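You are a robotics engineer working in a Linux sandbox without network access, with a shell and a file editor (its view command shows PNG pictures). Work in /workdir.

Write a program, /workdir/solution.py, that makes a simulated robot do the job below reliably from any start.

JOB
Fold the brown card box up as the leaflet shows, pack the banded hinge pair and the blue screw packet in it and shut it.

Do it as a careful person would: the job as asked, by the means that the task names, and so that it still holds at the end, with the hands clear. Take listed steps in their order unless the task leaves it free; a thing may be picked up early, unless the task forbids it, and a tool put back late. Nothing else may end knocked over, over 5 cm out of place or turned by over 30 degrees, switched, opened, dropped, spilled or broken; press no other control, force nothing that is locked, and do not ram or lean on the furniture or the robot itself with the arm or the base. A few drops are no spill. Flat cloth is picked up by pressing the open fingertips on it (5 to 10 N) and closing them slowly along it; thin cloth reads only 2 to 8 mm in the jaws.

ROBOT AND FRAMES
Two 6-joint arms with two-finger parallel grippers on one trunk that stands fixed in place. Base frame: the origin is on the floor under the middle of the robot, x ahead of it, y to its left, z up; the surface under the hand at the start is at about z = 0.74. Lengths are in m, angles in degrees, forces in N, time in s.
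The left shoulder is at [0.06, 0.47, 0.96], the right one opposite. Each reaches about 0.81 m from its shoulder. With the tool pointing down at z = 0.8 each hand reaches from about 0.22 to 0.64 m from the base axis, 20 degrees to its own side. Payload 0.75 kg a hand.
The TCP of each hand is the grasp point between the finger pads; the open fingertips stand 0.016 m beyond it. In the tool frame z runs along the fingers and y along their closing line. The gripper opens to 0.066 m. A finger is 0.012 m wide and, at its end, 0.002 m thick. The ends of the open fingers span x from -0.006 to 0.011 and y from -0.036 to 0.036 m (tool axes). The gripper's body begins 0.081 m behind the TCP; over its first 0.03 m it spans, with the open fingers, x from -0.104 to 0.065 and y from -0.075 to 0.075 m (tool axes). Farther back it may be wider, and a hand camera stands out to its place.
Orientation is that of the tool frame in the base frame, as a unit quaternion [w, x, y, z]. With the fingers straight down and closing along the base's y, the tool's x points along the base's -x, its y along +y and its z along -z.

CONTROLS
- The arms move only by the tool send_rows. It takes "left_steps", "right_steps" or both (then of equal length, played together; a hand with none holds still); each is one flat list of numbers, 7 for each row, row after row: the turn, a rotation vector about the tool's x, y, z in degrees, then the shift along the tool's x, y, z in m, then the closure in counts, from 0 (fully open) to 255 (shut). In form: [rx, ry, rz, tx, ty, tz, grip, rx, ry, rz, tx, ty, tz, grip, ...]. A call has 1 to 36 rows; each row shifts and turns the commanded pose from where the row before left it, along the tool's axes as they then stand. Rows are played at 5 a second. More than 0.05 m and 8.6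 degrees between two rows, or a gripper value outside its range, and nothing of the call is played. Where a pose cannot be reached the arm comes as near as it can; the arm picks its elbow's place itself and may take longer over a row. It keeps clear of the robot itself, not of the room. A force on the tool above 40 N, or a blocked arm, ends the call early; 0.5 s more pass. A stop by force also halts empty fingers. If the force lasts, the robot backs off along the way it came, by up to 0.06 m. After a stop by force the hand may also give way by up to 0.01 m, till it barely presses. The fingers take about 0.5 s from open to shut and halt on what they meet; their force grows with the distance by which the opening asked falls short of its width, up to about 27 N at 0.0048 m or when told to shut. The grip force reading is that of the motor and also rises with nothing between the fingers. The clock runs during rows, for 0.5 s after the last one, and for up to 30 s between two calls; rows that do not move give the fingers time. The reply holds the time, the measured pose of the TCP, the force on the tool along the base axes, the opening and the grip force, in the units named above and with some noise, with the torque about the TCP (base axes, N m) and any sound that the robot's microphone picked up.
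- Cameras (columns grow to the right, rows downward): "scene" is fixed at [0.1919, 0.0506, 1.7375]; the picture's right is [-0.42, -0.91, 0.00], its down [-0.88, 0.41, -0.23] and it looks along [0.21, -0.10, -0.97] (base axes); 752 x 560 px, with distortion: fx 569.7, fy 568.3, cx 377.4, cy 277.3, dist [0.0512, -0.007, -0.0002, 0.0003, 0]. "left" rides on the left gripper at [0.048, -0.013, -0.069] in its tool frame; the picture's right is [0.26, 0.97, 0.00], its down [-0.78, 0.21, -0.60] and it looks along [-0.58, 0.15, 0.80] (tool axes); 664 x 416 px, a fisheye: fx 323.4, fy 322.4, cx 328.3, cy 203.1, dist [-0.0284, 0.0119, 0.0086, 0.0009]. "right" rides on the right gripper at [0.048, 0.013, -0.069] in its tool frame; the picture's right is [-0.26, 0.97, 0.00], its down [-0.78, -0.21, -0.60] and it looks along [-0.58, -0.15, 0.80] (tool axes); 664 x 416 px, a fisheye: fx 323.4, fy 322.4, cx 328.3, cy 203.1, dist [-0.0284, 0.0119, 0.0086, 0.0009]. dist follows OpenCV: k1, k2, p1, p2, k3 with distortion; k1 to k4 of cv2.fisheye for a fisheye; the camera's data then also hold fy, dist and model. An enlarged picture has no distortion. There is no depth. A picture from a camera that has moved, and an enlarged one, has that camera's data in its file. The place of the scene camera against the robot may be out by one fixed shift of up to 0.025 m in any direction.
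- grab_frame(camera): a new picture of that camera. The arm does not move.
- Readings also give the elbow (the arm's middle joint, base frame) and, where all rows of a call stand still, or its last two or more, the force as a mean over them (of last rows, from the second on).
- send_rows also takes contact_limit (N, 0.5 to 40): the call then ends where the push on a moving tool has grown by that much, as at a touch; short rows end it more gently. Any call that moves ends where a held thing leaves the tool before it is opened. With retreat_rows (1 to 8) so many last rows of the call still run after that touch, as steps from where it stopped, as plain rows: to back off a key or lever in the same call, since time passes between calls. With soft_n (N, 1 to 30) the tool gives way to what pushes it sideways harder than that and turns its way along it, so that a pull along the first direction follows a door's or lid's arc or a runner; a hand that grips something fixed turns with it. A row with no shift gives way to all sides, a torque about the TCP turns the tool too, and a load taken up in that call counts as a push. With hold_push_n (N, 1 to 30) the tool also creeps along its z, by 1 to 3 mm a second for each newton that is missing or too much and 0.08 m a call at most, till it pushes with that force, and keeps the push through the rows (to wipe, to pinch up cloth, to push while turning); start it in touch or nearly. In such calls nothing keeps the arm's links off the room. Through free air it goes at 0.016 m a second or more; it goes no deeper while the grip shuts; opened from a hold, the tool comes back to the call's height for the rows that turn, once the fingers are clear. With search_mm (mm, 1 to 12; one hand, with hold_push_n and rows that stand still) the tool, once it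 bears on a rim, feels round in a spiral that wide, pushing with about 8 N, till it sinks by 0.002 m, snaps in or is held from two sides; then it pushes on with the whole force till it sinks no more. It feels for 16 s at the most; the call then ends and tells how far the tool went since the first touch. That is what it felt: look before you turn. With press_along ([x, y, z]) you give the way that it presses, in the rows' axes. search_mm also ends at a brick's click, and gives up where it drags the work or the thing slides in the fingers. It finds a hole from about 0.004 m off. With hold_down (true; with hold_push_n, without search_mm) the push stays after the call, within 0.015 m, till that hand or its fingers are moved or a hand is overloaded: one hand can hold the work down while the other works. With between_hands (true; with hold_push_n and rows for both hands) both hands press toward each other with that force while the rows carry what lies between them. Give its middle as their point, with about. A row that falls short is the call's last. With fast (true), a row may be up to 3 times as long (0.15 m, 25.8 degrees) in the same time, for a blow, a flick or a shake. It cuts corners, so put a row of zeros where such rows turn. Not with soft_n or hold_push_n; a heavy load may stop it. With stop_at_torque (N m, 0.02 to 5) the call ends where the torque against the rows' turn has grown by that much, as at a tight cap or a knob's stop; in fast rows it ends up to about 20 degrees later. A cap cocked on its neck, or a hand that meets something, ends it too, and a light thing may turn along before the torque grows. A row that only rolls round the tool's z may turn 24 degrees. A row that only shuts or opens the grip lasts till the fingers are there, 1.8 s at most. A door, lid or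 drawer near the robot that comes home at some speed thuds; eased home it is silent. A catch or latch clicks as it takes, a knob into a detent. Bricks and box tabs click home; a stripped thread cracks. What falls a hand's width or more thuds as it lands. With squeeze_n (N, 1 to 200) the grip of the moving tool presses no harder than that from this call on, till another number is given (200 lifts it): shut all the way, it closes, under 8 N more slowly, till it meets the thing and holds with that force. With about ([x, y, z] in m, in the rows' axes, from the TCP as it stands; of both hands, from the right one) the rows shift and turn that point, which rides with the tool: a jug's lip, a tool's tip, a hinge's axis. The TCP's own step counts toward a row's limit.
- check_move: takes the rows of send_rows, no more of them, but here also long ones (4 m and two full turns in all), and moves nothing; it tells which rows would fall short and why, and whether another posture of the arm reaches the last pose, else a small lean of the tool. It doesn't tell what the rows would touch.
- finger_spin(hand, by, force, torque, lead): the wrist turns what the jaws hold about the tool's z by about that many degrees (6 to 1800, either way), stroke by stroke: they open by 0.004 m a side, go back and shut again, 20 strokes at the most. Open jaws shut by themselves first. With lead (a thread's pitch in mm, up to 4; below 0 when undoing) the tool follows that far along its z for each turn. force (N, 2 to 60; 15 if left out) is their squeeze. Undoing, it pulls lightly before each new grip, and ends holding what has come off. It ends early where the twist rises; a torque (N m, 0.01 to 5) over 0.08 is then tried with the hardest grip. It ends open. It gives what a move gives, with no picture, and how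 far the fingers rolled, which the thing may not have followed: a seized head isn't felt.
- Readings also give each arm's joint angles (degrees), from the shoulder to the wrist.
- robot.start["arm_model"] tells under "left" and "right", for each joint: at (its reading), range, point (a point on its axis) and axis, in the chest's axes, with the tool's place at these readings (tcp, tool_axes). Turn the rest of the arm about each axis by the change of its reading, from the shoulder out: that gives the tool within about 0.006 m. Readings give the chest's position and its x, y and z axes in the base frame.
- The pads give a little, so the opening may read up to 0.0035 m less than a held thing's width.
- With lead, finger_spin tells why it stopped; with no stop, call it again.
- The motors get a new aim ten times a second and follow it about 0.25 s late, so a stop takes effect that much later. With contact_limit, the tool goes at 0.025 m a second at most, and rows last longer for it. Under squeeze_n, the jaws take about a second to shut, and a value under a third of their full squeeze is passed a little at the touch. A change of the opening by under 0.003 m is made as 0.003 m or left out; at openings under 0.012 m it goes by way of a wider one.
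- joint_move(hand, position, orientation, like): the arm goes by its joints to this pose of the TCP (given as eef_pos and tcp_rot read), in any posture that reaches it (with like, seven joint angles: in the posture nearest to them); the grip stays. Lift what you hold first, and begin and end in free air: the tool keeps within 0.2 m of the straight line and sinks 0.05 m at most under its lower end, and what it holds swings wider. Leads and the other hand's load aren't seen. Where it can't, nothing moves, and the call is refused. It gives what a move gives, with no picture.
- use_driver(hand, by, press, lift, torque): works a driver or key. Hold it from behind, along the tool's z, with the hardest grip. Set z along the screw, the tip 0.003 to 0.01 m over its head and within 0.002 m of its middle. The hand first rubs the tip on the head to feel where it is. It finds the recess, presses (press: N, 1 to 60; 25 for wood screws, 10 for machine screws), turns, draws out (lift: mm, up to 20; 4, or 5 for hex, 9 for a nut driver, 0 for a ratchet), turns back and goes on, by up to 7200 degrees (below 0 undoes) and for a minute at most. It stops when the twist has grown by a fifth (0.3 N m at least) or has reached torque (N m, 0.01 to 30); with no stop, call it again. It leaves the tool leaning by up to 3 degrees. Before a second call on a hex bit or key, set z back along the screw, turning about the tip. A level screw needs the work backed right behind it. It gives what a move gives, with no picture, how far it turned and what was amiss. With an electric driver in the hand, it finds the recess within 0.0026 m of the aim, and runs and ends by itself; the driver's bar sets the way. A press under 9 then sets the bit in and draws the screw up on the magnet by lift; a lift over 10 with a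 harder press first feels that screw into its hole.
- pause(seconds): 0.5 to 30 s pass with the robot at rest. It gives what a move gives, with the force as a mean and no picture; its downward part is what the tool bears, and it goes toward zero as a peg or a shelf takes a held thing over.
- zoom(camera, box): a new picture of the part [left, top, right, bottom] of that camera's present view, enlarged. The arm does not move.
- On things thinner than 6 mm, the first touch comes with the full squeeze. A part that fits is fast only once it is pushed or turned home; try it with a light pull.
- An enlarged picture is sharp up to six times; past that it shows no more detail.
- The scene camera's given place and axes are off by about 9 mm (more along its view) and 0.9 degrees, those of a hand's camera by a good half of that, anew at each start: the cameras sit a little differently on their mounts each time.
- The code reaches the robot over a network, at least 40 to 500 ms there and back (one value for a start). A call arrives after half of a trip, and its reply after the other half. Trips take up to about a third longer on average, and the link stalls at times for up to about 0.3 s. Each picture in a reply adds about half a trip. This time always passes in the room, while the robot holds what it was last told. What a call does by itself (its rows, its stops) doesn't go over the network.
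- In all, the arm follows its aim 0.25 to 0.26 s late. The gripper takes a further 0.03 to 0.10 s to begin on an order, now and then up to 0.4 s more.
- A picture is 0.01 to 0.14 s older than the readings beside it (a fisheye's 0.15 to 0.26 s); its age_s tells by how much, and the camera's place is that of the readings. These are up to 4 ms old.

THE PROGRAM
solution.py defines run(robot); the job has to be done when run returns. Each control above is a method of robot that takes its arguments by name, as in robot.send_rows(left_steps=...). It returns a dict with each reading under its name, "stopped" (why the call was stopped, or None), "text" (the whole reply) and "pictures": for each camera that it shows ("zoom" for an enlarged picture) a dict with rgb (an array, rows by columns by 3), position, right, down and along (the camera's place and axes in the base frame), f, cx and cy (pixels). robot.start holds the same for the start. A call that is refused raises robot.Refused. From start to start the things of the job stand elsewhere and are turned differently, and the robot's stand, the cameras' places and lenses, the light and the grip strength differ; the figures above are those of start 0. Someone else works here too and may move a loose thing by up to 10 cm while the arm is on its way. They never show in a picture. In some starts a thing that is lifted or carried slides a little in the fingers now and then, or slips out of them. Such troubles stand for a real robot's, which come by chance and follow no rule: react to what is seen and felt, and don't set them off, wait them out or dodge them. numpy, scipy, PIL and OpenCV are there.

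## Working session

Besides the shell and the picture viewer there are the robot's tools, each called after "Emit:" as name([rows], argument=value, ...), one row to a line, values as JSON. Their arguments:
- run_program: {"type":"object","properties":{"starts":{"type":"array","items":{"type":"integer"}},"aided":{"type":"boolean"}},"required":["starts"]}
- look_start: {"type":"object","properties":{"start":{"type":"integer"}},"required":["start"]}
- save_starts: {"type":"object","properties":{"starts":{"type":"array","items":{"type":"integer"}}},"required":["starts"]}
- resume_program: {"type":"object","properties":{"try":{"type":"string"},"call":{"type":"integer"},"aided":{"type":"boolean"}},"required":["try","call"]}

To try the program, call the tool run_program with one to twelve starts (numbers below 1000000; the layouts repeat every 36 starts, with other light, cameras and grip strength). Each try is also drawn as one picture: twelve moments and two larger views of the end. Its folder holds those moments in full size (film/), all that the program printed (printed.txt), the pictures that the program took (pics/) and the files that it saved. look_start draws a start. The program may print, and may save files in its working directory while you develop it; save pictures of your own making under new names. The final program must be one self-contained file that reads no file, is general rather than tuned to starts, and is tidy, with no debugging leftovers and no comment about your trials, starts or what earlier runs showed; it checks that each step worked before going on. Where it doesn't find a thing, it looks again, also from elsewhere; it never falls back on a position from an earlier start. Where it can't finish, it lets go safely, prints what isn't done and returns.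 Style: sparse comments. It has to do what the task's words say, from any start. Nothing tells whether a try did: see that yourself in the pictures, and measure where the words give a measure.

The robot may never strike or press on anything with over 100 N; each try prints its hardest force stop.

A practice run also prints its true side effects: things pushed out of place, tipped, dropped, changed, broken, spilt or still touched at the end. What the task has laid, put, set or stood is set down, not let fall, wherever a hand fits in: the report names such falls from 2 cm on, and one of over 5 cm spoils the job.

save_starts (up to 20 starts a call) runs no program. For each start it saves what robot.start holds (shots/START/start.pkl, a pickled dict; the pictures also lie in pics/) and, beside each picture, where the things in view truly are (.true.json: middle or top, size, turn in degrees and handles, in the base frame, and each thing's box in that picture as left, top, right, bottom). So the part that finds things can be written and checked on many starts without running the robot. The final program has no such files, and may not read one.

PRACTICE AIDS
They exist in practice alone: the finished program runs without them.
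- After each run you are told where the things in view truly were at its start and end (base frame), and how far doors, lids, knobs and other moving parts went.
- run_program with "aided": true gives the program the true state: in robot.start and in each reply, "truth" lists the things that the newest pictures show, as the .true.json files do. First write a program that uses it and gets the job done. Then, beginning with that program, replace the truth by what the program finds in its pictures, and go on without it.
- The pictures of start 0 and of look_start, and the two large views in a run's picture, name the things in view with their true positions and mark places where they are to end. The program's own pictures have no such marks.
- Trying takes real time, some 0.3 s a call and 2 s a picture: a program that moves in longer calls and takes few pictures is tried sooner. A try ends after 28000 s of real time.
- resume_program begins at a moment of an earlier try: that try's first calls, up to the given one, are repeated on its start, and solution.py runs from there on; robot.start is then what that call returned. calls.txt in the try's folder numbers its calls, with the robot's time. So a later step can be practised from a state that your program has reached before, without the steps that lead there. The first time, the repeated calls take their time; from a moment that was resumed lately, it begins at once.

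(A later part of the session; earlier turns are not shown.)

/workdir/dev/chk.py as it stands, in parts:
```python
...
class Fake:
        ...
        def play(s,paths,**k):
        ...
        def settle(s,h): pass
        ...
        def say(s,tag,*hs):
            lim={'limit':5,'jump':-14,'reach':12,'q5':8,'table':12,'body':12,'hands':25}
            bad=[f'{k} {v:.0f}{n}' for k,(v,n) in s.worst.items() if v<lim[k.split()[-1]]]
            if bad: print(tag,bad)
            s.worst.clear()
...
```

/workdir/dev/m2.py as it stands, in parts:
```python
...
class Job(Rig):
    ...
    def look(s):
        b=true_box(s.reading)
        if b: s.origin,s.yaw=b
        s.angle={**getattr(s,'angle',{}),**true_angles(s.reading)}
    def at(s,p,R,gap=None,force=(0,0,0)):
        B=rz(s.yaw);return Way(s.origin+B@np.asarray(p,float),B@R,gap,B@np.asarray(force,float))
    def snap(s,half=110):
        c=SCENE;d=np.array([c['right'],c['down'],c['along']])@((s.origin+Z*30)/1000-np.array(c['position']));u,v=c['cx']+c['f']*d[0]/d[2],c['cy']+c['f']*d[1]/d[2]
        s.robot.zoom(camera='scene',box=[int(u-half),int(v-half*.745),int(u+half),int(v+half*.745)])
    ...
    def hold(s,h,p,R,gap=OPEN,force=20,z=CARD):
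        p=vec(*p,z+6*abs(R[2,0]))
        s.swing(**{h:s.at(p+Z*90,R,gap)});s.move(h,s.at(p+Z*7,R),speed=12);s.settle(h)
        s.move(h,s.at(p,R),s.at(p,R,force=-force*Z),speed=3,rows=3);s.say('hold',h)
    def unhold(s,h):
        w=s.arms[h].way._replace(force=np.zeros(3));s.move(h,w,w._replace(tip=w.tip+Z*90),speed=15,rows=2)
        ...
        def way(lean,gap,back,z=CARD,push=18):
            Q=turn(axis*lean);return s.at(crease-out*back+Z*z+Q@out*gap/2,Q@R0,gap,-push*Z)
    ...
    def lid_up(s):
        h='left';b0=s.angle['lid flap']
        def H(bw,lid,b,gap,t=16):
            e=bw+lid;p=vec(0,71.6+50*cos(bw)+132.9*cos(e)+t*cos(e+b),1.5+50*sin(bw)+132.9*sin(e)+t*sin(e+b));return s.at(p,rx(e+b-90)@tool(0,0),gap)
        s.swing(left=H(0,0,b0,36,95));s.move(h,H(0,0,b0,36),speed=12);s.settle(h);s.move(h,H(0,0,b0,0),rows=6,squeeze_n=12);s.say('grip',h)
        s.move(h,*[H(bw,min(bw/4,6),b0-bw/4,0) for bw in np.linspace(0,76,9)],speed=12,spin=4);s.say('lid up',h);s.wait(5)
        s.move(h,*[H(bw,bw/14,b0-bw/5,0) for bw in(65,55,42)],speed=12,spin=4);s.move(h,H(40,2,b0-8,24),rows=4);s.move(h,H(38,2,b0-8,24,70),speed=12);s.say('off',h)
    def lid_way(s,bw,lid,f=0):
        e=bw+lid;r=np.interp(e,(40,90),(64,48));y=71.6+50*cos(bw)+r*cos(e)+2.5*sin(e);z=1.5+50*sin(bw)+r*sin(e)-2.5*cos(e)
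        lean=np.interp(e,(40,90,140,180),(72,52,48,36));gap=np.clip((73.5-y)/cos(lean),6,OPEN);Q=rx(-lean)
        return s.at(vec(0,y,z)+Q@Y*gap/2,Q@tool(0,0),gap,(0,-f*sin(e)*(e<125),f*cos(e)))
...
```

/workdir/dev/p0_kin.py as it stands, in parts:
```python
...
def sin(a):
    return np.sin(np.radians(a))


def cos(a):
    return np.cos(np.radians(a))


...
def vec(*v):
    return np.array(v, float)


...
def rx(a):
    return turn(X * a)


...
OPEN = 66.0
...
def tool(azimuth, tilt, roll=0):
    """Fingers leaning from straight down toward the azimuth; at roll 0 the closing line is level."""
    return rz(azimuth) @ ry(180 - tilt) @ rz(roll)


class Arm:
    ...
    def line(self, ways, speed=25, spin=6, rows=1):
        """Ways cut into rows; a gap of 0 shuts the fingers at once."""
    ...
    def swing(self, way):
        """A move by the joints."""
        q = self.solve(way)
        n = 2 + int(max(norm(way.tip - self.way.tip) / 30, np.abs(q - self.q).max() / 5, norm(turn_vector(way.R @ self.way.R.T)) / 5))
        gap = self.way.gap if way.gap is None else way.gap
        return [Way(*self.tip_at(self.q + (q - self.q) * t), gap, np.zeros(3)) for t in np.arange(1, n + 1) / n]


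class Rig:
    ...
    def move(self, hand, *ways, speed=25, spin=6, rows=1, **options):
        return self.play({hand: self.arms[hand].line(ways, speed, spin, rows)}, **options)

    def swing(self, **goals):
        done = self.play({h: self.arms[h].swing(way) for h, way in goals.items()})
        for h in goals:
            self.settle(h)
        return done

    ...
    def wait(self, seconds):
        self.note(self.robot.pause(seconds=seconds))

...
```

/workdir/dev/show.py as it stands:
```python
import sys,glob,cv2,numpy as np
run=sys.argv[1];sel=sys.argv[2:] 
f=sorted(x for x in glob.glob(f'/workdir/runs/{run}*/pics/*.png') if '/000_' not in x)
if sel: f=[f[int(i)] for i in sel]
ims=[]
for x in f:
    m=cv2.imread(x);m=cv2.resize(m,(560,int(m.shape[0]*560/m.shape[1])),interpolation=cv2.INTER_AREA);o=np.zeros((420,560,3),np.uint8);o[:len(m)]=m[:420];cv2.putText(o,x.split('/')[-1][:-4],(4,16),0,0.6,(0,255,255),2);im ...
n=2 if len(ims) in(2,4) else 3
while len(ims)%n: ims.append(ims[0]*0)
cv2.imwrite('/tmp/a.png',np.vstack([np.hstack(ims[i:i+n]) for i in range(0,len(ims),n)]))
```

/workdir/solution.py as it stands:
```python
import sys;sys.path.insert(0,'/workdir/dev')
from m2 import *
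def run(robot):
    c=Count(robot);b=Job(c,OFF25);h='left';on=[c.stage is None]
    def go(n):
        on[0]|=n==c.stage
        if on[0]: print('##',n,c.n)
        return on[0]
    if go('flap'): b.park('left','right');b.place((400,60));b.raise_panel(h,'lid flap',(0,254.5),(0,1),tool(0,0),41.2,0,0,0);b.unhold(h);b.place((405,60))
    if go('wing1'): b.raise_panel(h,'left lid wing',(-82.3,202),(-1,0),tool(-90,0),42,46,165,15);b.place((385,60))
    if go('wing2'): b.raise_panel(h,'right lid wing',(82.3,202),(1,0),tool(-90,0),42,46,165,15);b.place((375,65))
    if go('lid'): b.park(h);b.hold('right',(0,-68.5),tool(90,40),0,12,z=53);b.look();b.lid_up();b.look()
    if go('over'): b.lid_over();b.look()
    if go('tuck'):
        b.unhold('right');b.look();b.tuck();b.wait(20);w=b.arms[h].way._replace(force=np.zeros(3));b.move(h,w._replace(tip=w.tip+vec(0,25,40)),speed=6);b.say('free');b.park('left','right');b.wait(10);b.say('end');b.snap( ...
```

View /tmp/a.png

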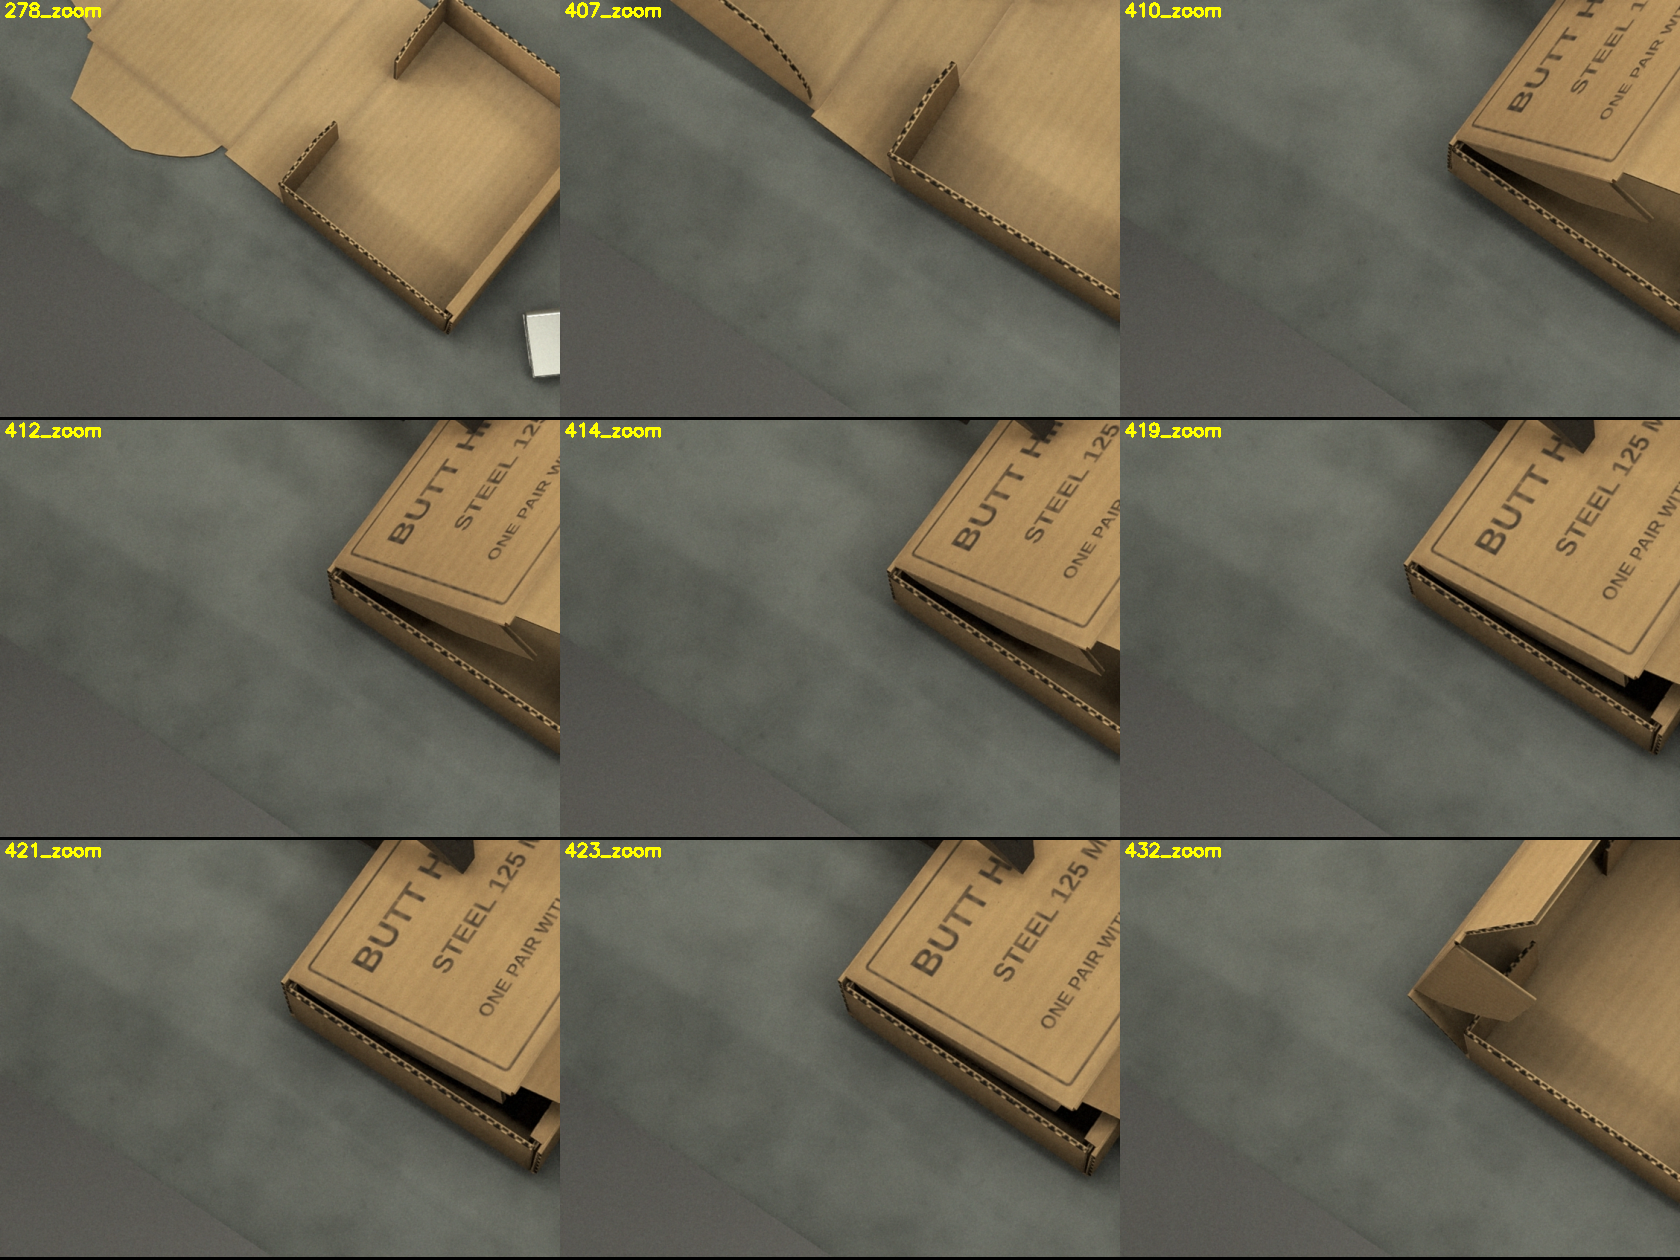

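```bash
cd /workdir; python - <<'E'
m=open('dev/m2.py').read()
i=m.index("    def lid_way")
m=m[:i]+'''    def corner(s):
        h='right';Q=rx(50)
        def P(y,z,gap,f=0): return s.at(vec(0,y,z)-Q@Y*gap/2,Q@tool(0,0),gap,-f*Z)
        s.swing(right=P(-70,120,36));s.move(h,P(-57,54,36),speed=10);s.settle(h);s.move(h,P(-56,47,28),P(-56,46.5,28,10),speed=3,rows=3);s.say('corner',h)
    def lid_way(s,bw,lid,f=0,back=0):
        e=bw+lid;r=np.interp(e,(40,90,150),(64,50,54));y=71.6+50*cos(bw)+r*cos(e)+2.5*sin(e);z=1.5+50*sin(bw)+r*sin(e)-2.5*cos(e)
        lean=np.interp(e,(40,90,125,155,180),(72,52,48,36,24));gap=np.clip((73.5-y)/cos(lean),6,OPEN);Q=rx(-lean)
        return s.at(vec(0,y,z)+Q@Y*gap/2,Q@tool(0,0),gap,(0,-f*sin(e)-back,f*cos(e)))
    def lid_over(s):
        h='left';bw,lid=s.angle['back wall'],s.angle['lid'];W=s.lid_way;w=W(bw-3,lid-8);assert bw>25
        s.swing(left=w._replace(tip=w.tip+vec(0,125,75)));s.move(h,w._replace(tip=w.tip+vec(0,100,35)),w,speed=12);s.say('under',h)
        s.move(h,*[W(bw+(90-bw)*t,lid+8*t,2) for t in np.linspace(0,1,6)],speed=7,spin=3);s.say('wall up',h)
        for ls in((20,30),(38,45),(50,56)): s.move(h,*[W(91,l,5,2) for l in ls],speed=4,spin=3,squeeze_n=12);s.say(f'lid {ls[-1]}',h)
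        w=s.arms['right'].way._replace(force=np.zeros(3));s.move('right',w,w._replace(tip=w.tip+vec(0,-12,12)),w._replace(tip=w.tip+vec(0,-55,25)),speed=8)
        s.move(h,W(91,63,5,2),speed=3);s.say('lid 63',h);s.snap(110)
    def tuck(s):
        h='right';b0=s.angle['lid flap']
        def F(e,b,f=0,t=27):
            k=b-e;p=vec(0,71.6-132.9*cos(e)-t*cos(k)-3.7*sin(k),51.6+132.9*sin(e)-t*sin(k)+3.7*cos(k));return s.at(p,rx(38)@tool(0,0),0,(0,f,0))
        e=180-s.angle['lid']-s.angle['back wall'];w=F(e,b0-15)
        s.move(h,w._replace(tip=w.tip+vec(0,-45,5)),w,speed=8);s.settle(h)
        for eb in(((e,b0,1),(e,b0+15,3),(26,85,5)),((25,97,6),(24,107,6))):
            s.move(h,*[F(*x) for x in eb],speed=3);s.say(f'flap {eb[-1]}',h,'left')
        s.snap(110);s.look()
        s.play({h:s.arms[h].line([F(19,106,6,26),F(15,104,6,25)],rows=5),'left':s.arms['left'].line([s.lid_way(91,74,5,4)],rows=10)});s.say('in',h,'left');s.snap(110)
        s.move('left',s.lid_way(91,78,7,2),speed=3);s.say('follow','left')
        w=s.arms[h].way._replace(force=np.zeros(3));s.move(h,w._replace(tip=w.tip+vec(0,-25,6)),speed=6);s.say('off',h)
        s.move('left',s.lid_way(91,90,14),speed=3,spin=2);s.say('shut','left')
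'''
open('dev/m2.py','w').write(m)
s=open('solution.py').read()
s=s.replace("b.hold('right',(0,-68.5),tool(90,40),0,12,z=53)","b.corner()").replace("b.unhold('right');b.look();b.tuck();b.wait(20)","b.look();b.tuck();b.wait(5)").replace("b.snap(80)","b.wait(30);b.say('end');b.snap(110)")
open('solution.py','w').write(s)
E
python dev/chk.py; echo "lid 331" > dev/resume.txt; sed -n '329,334p' runs/034_start25/calls.txt | cut -c1-150
```

```text
## flap 0
## wing1 0
## wing2 0
rolled ['l jump -18']
off ['l jump -17']
off ['l jump -17']
off ['l jump -16']
## lid 0
## over 0
## tuck 0
flap (26, 85, 5) ['hands 20rail/f+']
329 981.2 s send_rows
330 982.4 s send_rows
331 984.8 s send_rows
332 988.6 s send_rows
333 991.7 s send_rows
334 993.9 s send_rows
```

Emit:
resume_program(try="034_start25", call=331, aided=true)

```text
start 25: the program crashed; ended at 1024 s after 13 calls; force stops 0; side effects: pk box front is still touched; pk box inner is still touched; picture: runs/035_start25/film.png
truly, at the start (base frame, m): brown card box middle [0.354, 0.162, 0.741], turned 1.0 degrees; banded hinge pair middle [0.326, -0.119, 0.749], turned -51.0 degrees; brown card box inside top [0.354, 0.164, 0.743], turned 1.0 degrees; blue screw packet middle [0.49, -0.056, 0.751], turned 145.0 degrees; steel rod middle [0.337, -0.268, 0.809], turned -90.0 degrees; brown card box back wall middle [0.352, 0.259, 0.741], turned to -0.0 degrees (shut 90.0, open 0.0); brown card box inner wall middle [0.358, 0.009, 0.741], turned to -0.0 degrees (shut 90.0, open 0.0); brown card box right back ear middle [0.463, 0.261, 0.741], turned to 0.0 degrees (shut 90.0, open 0.0); brown card box right side middle [0.466, 0.164, 0.741], turned to -0.0 degrees (shut 90.0, open 0.0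); brown card box wall top middle [0.357, 0.037, 0.741], turned to -0.0 degrees (shut 90.0, open 0.0); lugged wing middle [0.405, -0.304, 0.805], turned 90.0 degrees; brown card box front wall middle [0.356, 0.065, 0.741], turned to -0.0 degrees (shut 90.0, open 0.0); brown card box lid middle [0.35, 0.35, 0.741], turned to -0.0 degrees (shut 90.0, open 0.0); brass finial middle [0.274, -0.268, 0.769], turned -90.0 degrees; brown card box right lid wing middle [0.451, 0.355, 0.741], turned to 0.0 degrees (shut 90.0, open 0.0); brown card box left front ear middle [0.245, 0.062, 0.741], turned to -0.0 degrees (shut 90.0, open 0.0)
truly, at the end (base frame, m): brown card box middle [0.379, 0.051, 0.758], turned -3.0 degrees; banded hinge pair middle [0.326, -0.119, 0.749], turned -51.0 degrees; brown card box inside top [0.379, 0.052, 0.76], turned -3.0 degrees; blue screw packet middle [0.496, -0.062, 0.751], turned 141.0 degrees; brown card box front wall middle [0.375, -0.025, 0.766], turned to 89.5 degrees (shut 90.0, open 0.0); brown card box inner wall middle [0.376, -0.018, 0.768], turned to 93.7 degrees (shut 90.0, open 0.0); brown card box wall top middle [0.375, -0.027, 0.791], turned to 85.5 degrees (shut 90.0, open 0.0); brown card box lid flap middle [0.39, 0.266, 0.895], turned to 54.5 degrees (shut 90.0, open 0.0); brown card box left side middle [0.292, 0.049, 0.783], turned to 89.1 degrees (shut 90.0, open 0.0); brown card box right side middle [0.465, 0.041, 0.783], turned to 89.8 degrees (shut 90.0, open 0.0); brown card box lid middle [0.387, 0.219, 0.83], turned to 30.2 degrees (shut 90.0, open 0.0); brown card box left lid wing middle [0.307, 0.213, 0.846], turned to 97.2 degrees (shut 90.0, open 0.0); brown card box right lid wing middle [0.466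, 0.205, 0.846], turned to 97.8 degrees (shut 90.0, open 0.0); brown card box right back ear middle [0.44, 0.107, 0.799], turned to 92.0 degrees (shut 90.0, open 0.0); brown card box left back ear middle [0.323, 0.115, 0.8], turned to 88.0 degrees (shut 90.0, open 0.0); brown card box back wall middle [0.384, 0.145, 0.78], turned to -2.0 degrees (shut 90.0, open 0.0)
truly, parts that move: brown card box back wall turns from 90 (shut) to 0 (open) degrees: -0 at the start, -4.3 to 6.8 on the way, -2 at the end; brown card box inner wall turns from 90 (shut) to 0 (open) degrees: -0 at the start, -0 to 99.2 on the way, 93.7 at the end; brown card box right back ear turns from 90 (shut) to 0 (open) degrees: 0 at the start, 0 to 92.2 on the way, 92 at the end; brown card box right side turns from 90 (shut) to 0 (open) degrees: -0 at the start, -0 to 90 on the way, 89.8 at the end; brown card box wall top turns from 90 (shut) to 0 (open) degrees: -0 at the start, -0 to 85.5 on the way, 85.5 at the end; brown card box front wall turns from 90 (shut) to 0 (open) degrees: -0 at the start, -0 to 89.5 on the way, 89.5 at the end; brown card box lid turns from 90 (shut) to 0 (open) degrees: -0 at the start, -1.4 to 68.3 on the way, 30.2 at the end; brown card box right lid wing turns from 90 (shut) to 0 (open) degrees: 0 at the start, 0 to 163.1 on the way, 97.8 at the end
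## lid 331
335 corner |r e[-1,-1,0] F[3,3,12] w30/6 fw90 iw99 lbe88 ls89 lf63 rbe92 rs90 wt80 @375,67,-1.8
338 grip |l e[2,1,0] F[-1,-1,2] w12/0 bw-2 llw97 lf52 rlw98 @374,59,-2.4
340 lid up |l e[4,4,1] F[-4,8,1] w2/11 bw7 iw94 lid67 lf43 wt86 @378,50,-1.3 row 7 (right hand): SLIP
344 off |l e[0,0,0] F[0,0,-2] w24/0 lid30 lf54 @379,51,-2.6
## over 344
Traceback (most recent call last):
  File "solution.py", line 13, in run
    if go('over'): b.lid_over();b.look()
                   ~~~~~~~~~~^^
  File "/workdir/dev/m2.py", line 145, in lid_over
    h='left';bw,lid=s.angle['back wall'],s.angle['lid'];W=s.lid_way;w=W(bw-3,lid-8);assert bw>25
                                                                                           ^^^^^
AssertionError
```

```bash
cd /workdir; python - <<'E'
m=open('dev/m2.py').read()
i=m.index("    def corner");j=m.index("    def lid_way")
m=m[:i]+'''    def corner(s):
        h='right'
        def P(y,z): return s.at((0,y,z),tool(90,50),50)
        s.swing(right=P(-90,130));s.move(h,P(-84,40),speed=10);s.settle(h);s.move(h,P(-77,38),speed=3);s.say('backstop',h)
'''+m[j:]
m=m.replace("p=vec(0,71.6-132.9*cos(e)-t*cos(k)-3.7*sin(k),51.6+132.9*sin(e)-t*sin(k)+3.7*cos(k));return s.at(p,rx(38)@tool(0,0),0,(0,f,0))","p=vec(0,71.6-132.9*cos(e)-t*cos(k)-4.5*sin(k),51.6+132.9*sin(e)-t*sin(k)+4.5*cos(k));return s.at(p,tool(90,50),50,(0,f,0))")
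m=m.replace("s.move('right',w,w._replace(tip=w.tip+vec(0,-12,12)),w._replace(tip=w.tip+vec(0,-55,25)),speed=8)","s.move('right',w._replace(tip=w.tip+vec(0,-40,25)),speed=8)")
m=m.replace("s.move(h,w._replace(tip=w.tip+vec(0,-45,5)),w,speed=8)","s.move(h,w._replace(tip=w.tip+vec(0,-35,5)),w,speed=8)")
m=m.replace("np.linspace(0,76,9)],speed=12,spin=4);s.say('lid up',h);s.wait(5)","np.linspace(0,80,9)],speed=12,spin=4);s.say('lid up',h);s.wait(5)")
open('dev/m2.py','w').write(m)
s=open('solution.py').read()
s=s.replace("b.corner();b.look();b.lid_up();b.look()","b.hold('right',(0,36),tool(90,20),30,14);b.look();b.lid_up();b.unhold('right');b.look()").replace("if go('over'): ","if go('over'): b.corner();")
open('solution.py','w').write(s)
E
python dev/chk.py
```

```text
## flap 0
## wing1 0
## wing2 0
rolled ['l jump -18']
off ['l jump -17']
off ['l jump -17']
off ['l jump -16']
## lid 0
hold ['r limit 1', 'r reach 11']
lid up ['hands 9rail/motor']
off ['hands 7rail/motor']
## over 0
backstop ['r limit 1', 'r reach 11']
## tuck 0
flap (26, 85, 5) ['hands 20rail/f-']
```

Emit:
resume_program(try="034_start25", call=331, aided=true)

```text
start 25: the program ran to its end; ended at 1129 s after 40 calls; force stops 0; side effects: none; picture: runs/036_start25/film.png
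truly, at the start (base frame, m): brown card box middle [0.354, 0.162, 0.741], turned 1.0 degrees; banded hinge pair middle [0.326, -0.119, 0.749], turned -51.0 degrees; brown card box inside top [0.354, 0.164, 0.743], turned 1.0 degrees; blue screw packet middle [0.49, -0.056, 0.751], turned 145.0 degrees; steel rod middle [0.337, -0.268, 0.809], turned -90.0 degrees; brown card box back wall middle [0.352, 0.259, 0.741], turned to -0.0 degrees (shut 90.0, open 0.0); brown card box inner wall middle [0.358, 0.009, 0.741], turned to -0.0 degrees (shut 90.0, open 0.0); brown card box right back ear middle [0.463, 0.261, 0.741], turned to 0.0 degrees (shut 90.0, open 0.0); brown card box right side middle [0.466, 0.164, 0.741], turned to -0.0 degrees (shut 90.0, open 0.0); brown card box wall top middle [0.357, 0.037, 0.741], turned to -0.0 degrees (shut 90.0, open 0.0); lugged wing middle [0.405, -0.304, 0.805], turned 90.0 degrees; brown card box front wall middle [0.356, 0.065, 0.741], turned to -0.0 degrees (shut 90.0, open 0.0); brown card box lid middle [0.35, 0.35, 0.741], turned to -0.0 degrees (shut 90.0, open 0.0); brass finial middle [0.274, -0.268, 0.769], turned -90.0 degrees; brown card box right lid wing middle [0.451, 0.355, 0.741], turned to 0.0 degrees (shut 90.0, open 0.0); brown card box left front ear middle [0.245, 0.062, 0.741], turned to -0.0 degrees (shut 90.0, open 0.0)
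truly, at the end (base frame, m): brown card box middle [0.38, 0.068, 0.741], turned -4.0 degrees; banded hinge pair middle [0.326, -0.119, 0.749], turned -51.0 degrees; brown card box inside top [0.38, 0.07, 0.743], turned -4.0 degrees; blue screw packet middle [0.496, -0.062, 0.751], turned 141.0 degrees; steel rod middle [0.337, -0.268, 0.809], turned -90.0 degrees; black coil spring middle [0.337, -0.328, 0.791], turned -90.0 degrees; lugged wing middle [0.405, -0.304, 0.805], turned 90.0 degrees; brass finial middle [0.274, -0.268, 0.769], turned -90.0 degrees; brass tension collar middle [0.274, -0.328, 0.755], turned -90.0 degrees; parts board middle [0.339, -0.298, 0.765], turned -90.0 degrees; twin barrel middle [0.274, -0.52, 0.78], turned -90.0 degrees; brown card box wall top middle [0.375, 0.0, 0.792], turned to 80.5 degrees (shut 90.0, open 0.0); brown card box left front ear middle [0.318, 0.004, 0.767], turned to 89.6 degrees (shut 90.0, open 0.0); brown card box front wall middle [0.374, -0.004, 0.767], turned to 89.5 degrees (shut 90.0, open 0.0); brown card box inner wall middle [0.375, 0.003, 0.768], turned to 98.6 degrees (shut 90.0, open 0.0); brown card box left back ear middle [0.326, 0.14, 0.767], turned to 89.7 degrees (shut 90.0, open 0.0)
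truly, parts that move: brown card box back wall turns from 90 (shut) to 0 (open) degrees: -0 at the start, -0 to 91 on the way, 87.7 at the end; brown card box inner wall turns from 90 (shut) to 0 (open) degrees: -0 at the start, -0 to 99 on the way, 98.6 at the end; brown card box right back ear turns from 90 (shut) to 0 (open) degrees: 0 at the start, 0 to 103.8 on the way, 89.4 at the end; brown card box right side turns from 90 (shut) to 0 (open) degrees: -0 at the start, -0 to 89.8 on the way, 89.7 at the end; brown card box wall top turns from 90 (shut) to 0 (open) degrees: -0 at the start, -0 to 80.5 on the way, 80.5 at the end; brown card box front wall turns from 90 (shut) to 0 (open) degrees: -0 at the start, -0 to 90.5 on the way, 89.5 at the end; brown card box lid turns from 90 (shut) to 0 (open) degrees: -0 at the start, -0.1 to 95.1 on the way, 95.1 at the end; brown card box right lid wing turns from 90 (shut) to 0 (open) degrees: 0 at the start, 0 to 97.9 on the way, 97.4 at the end
the right forearm leant on something, up to 25 N hardest press of base, trunk or arm so far: 33 N the right forearm leant on something, up to 26 N hardest press of base, trunk or arm so far: 33 N hardest press of base, trunk or arm so far: 33 N hardest press of base, trunk or arm so far: 33 N
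## over 344
347 backstop |r e[-2,0,1] F[-2,-2,2] w50/0  @378,64,-1.3 hardest press of base, trunk or arm so far: 33 N hardest press of base, trunk or arm so far: 33 N hardest press of base, trunk or arm so far: 33 N hardest press of base, trunk or arm so far: 33 N
349 under |l e[0,-1,1] F[-3,0,2] w6/0  @378,64,-1.3 hardest press of base, trunk or arm so far: 33 N hardest press of base, trunk or arm so far: 33 N
350 wall up |l e[1,0,1] F[-2,4,1] w11/0 bw85 lid5 @379,65,-2.7 hardest press of base, trunk or arm so far: 33 N
351 lid 30 |l e[5,2,3] F[-3,9,5] w41/0 bw91 lbe95 lid16 rbe96 @381,63,-2.9 hardest press of base, trunk or arm so far: 33 N
352 lid 45 |l e[4,2,2] F[-3,7,3] w54/0 lbe104 lid45 rbe104 @381,62,-2.9 hardest press of base, trunk or arm so far: 33 N
353 lid 56 |l e[2,1,1] F[-2,6,3] w59/0 lid50 @380,58,-2.7 hardest press of base, trunk or arm so far: 33 N
355 lid 63 |l e[0,-1,3] F[-4,3,4] w63/1 lbe94 rbe95 @378,47,-2.5 hardest press of base, trunk or arm so far: 33 N hardest press of base, trunk or arm so far: 33 N
## tuck 356
358 flap (26, 85, 5) |r e[-2,5,4] F[-2,-2,2] w50/0 |l e[0,-2,2] F[-1,2,2] w63/0 lbe92 lfe90 lid61 lf79 @379,48,-2.7 hardest press of base, trunk or arm so far: 33 N hardest press of base, trunk or arm so far: 33 N
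359 flap (24, 107, 6) |r e[-1,6,7] F[-4,-3,2] w50/0 |l e[1,-2,2] F[0,2,2] w63/0 lbe90 @380,62,-3.3 hardest press of base, trunk or arm so far: 33 N
361 in |r e[-1,6,5] F[-1,-3,1] w50/0 |l e[0,-1,3] F[-2,5,5] w63/1 lid71 lf106 @382,63,-3.7 hardest press of base, trunk or arm so far: 33 N
363 follow |l e[-1,3,-1] F[-2,4,4] w63/1 bw87 lid82 lf93 rbe90 @382,64,-4.2 hardest press of base, trunk or arm so far: 33 N
364 off |r e[-1,1,0] F[2,3,-2] w50/0  @382,63,-4.3 hardest press of base, trunk or arm so far: 33 N
365 shut |l e[-2,4,-3] F[-1,2,14] w64/2 lid95 lf85 @381,65,-4.3 hardest press of base, trunk or arm so far: 33 N
367 free  @380,68,-4.2 hardest press of base, trunk or arm so far: 33 N hardest press of base, trunk or arm so far: 33 N
369 end  @379,68,-4.0 hardest press of base, trunk or arm so far: 33 N hardest press of base, trunk or arm so far: 33 N
370 end  @379,68,-4.0 hardest press of base, trunk or arm so far: 33 N
```

```bash
cd /workdir; head -c 1500 runs/036_start25/printed.txt | sed 's/hardest press of base, trunk or arm so far/HP/g'; python dev/show.py 036 1 2 3 4
```

```text
## lid 331
335 hold |r e[0,1,0] F[4,8,16] w31/1 fw90 iw99 lbe88 llw97 ls89 lf63 rbe92 rlw98 rs90 wt80 @375,68,-1.6
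338 grip |l e[-2,0,0] F[4,-1,1] w2/9 lf61 @375,67,-1.6
339 lid up |l e[10,10,5] F[-5,22,-1] w5/12 bw77 lid3 lf36 @382,63,-3.6 the right forearm leant on something, up to 34 N HP: 33 N
343 off |l e[0,0,1] F[0,-1,-3] w24/0 bw36 lf56 @378,64,-1.3 the right forearm leant on something, up to 25 N HP: 33 N the right forearm leant on something, up to 26 N HP: 33 N HP: 33 N HP: 33 N
## over 344
347 backstop |r e[-2,0,1] F[-2,-2,2] w50/0  @378,64,-1.3 HP: 33 N HP: 33 N HP: 33 N HP: 33 N
349 under |l e[0,-1,1] F[-3,0,2] w6/0  @378,64,-1.3 HP: 33 N HP: 33 N
350 wall up |l e[1,0,1] F[-2,4,1] w11/0 bw85 lid5 @379,65,-2.7 HP: 33 N
351 lid 30 |l e[5,2,3] F[-3,9,5] w41/0 bw91 lbe95 lid16 rbe96 @381,63,-2.9 HP: 33 N
352 lid 45 |l e[4,2,2] F[-3,7,3] w54/0 lbe104 lid45 rbe104 @381,62,-2.9 HP: 33 N
353 lid 56 |l e[2,1,1] F[-2,6,3] w5Traceback (most recent call last):
  File "/workdir/dev/show.py", line 4, in <module>
    if sel: f=[f[int(i)] for i in sel]
               ~^^^^^^^^
IndexError: list index out of range
```

View /workdir/runs/036_start25/film.png

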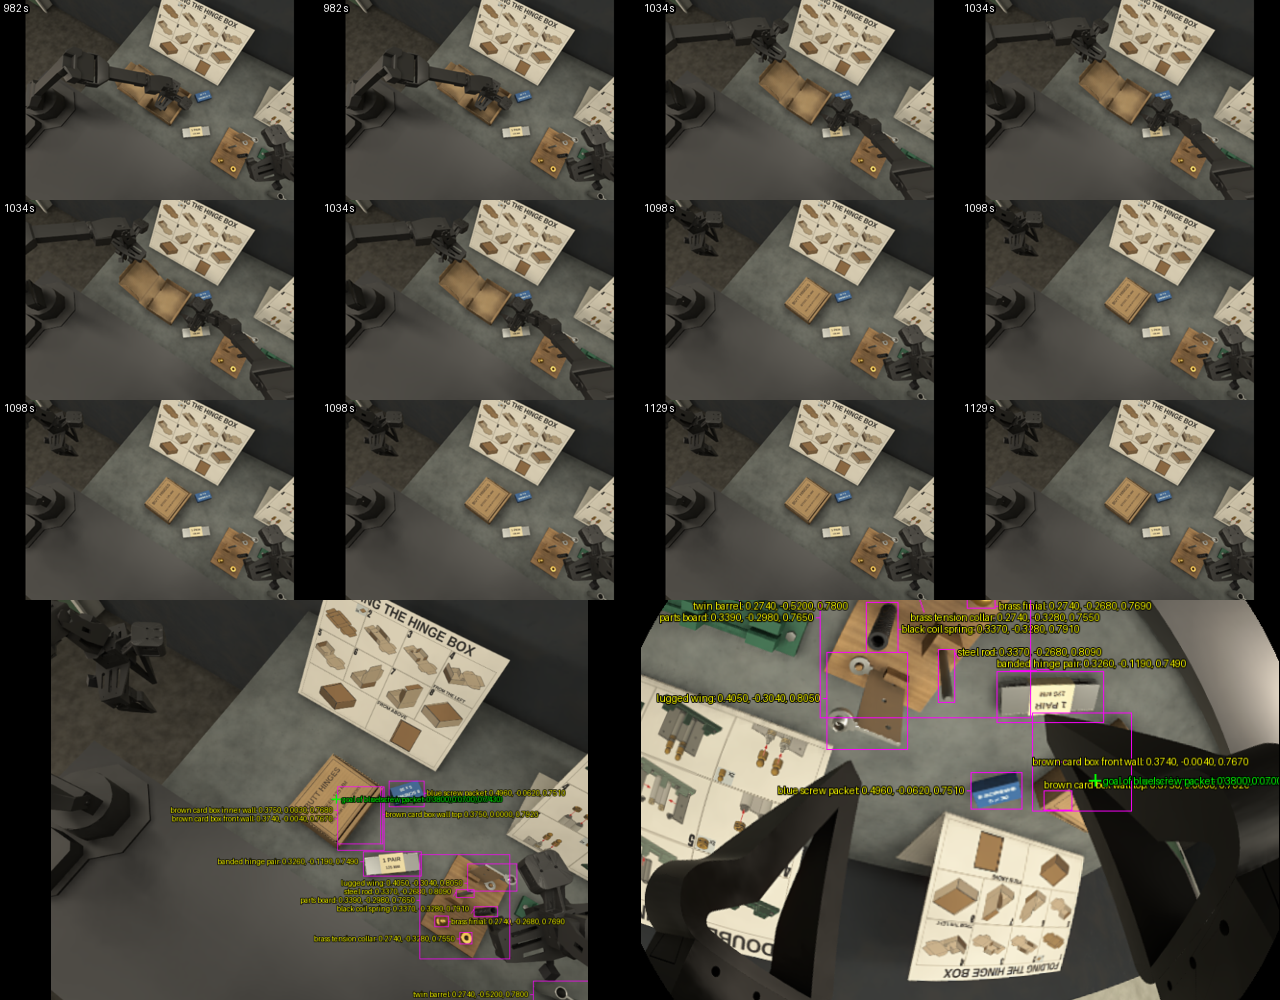

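```bash
cd /workdir; python - <<'E'
import cv2,numpy as np
ims=[]
for st in range(0,36):
    m=cv2.resize(cv2.imread(f'shots/{st}/pics/000_scene.png'),(320,238),interpolation=cv2.INTER_AREA);cv2.putText(m,str(st),(4,18),0,.6,(0,255,255),2);ims.append(m)
cv2.imwrite('/tmp/b.png',np.vstack([np.hstack(ims[i:i+6]) for i in range(0,36,6)]))
E
python dev/lay.py
```

```text
(no output)
```

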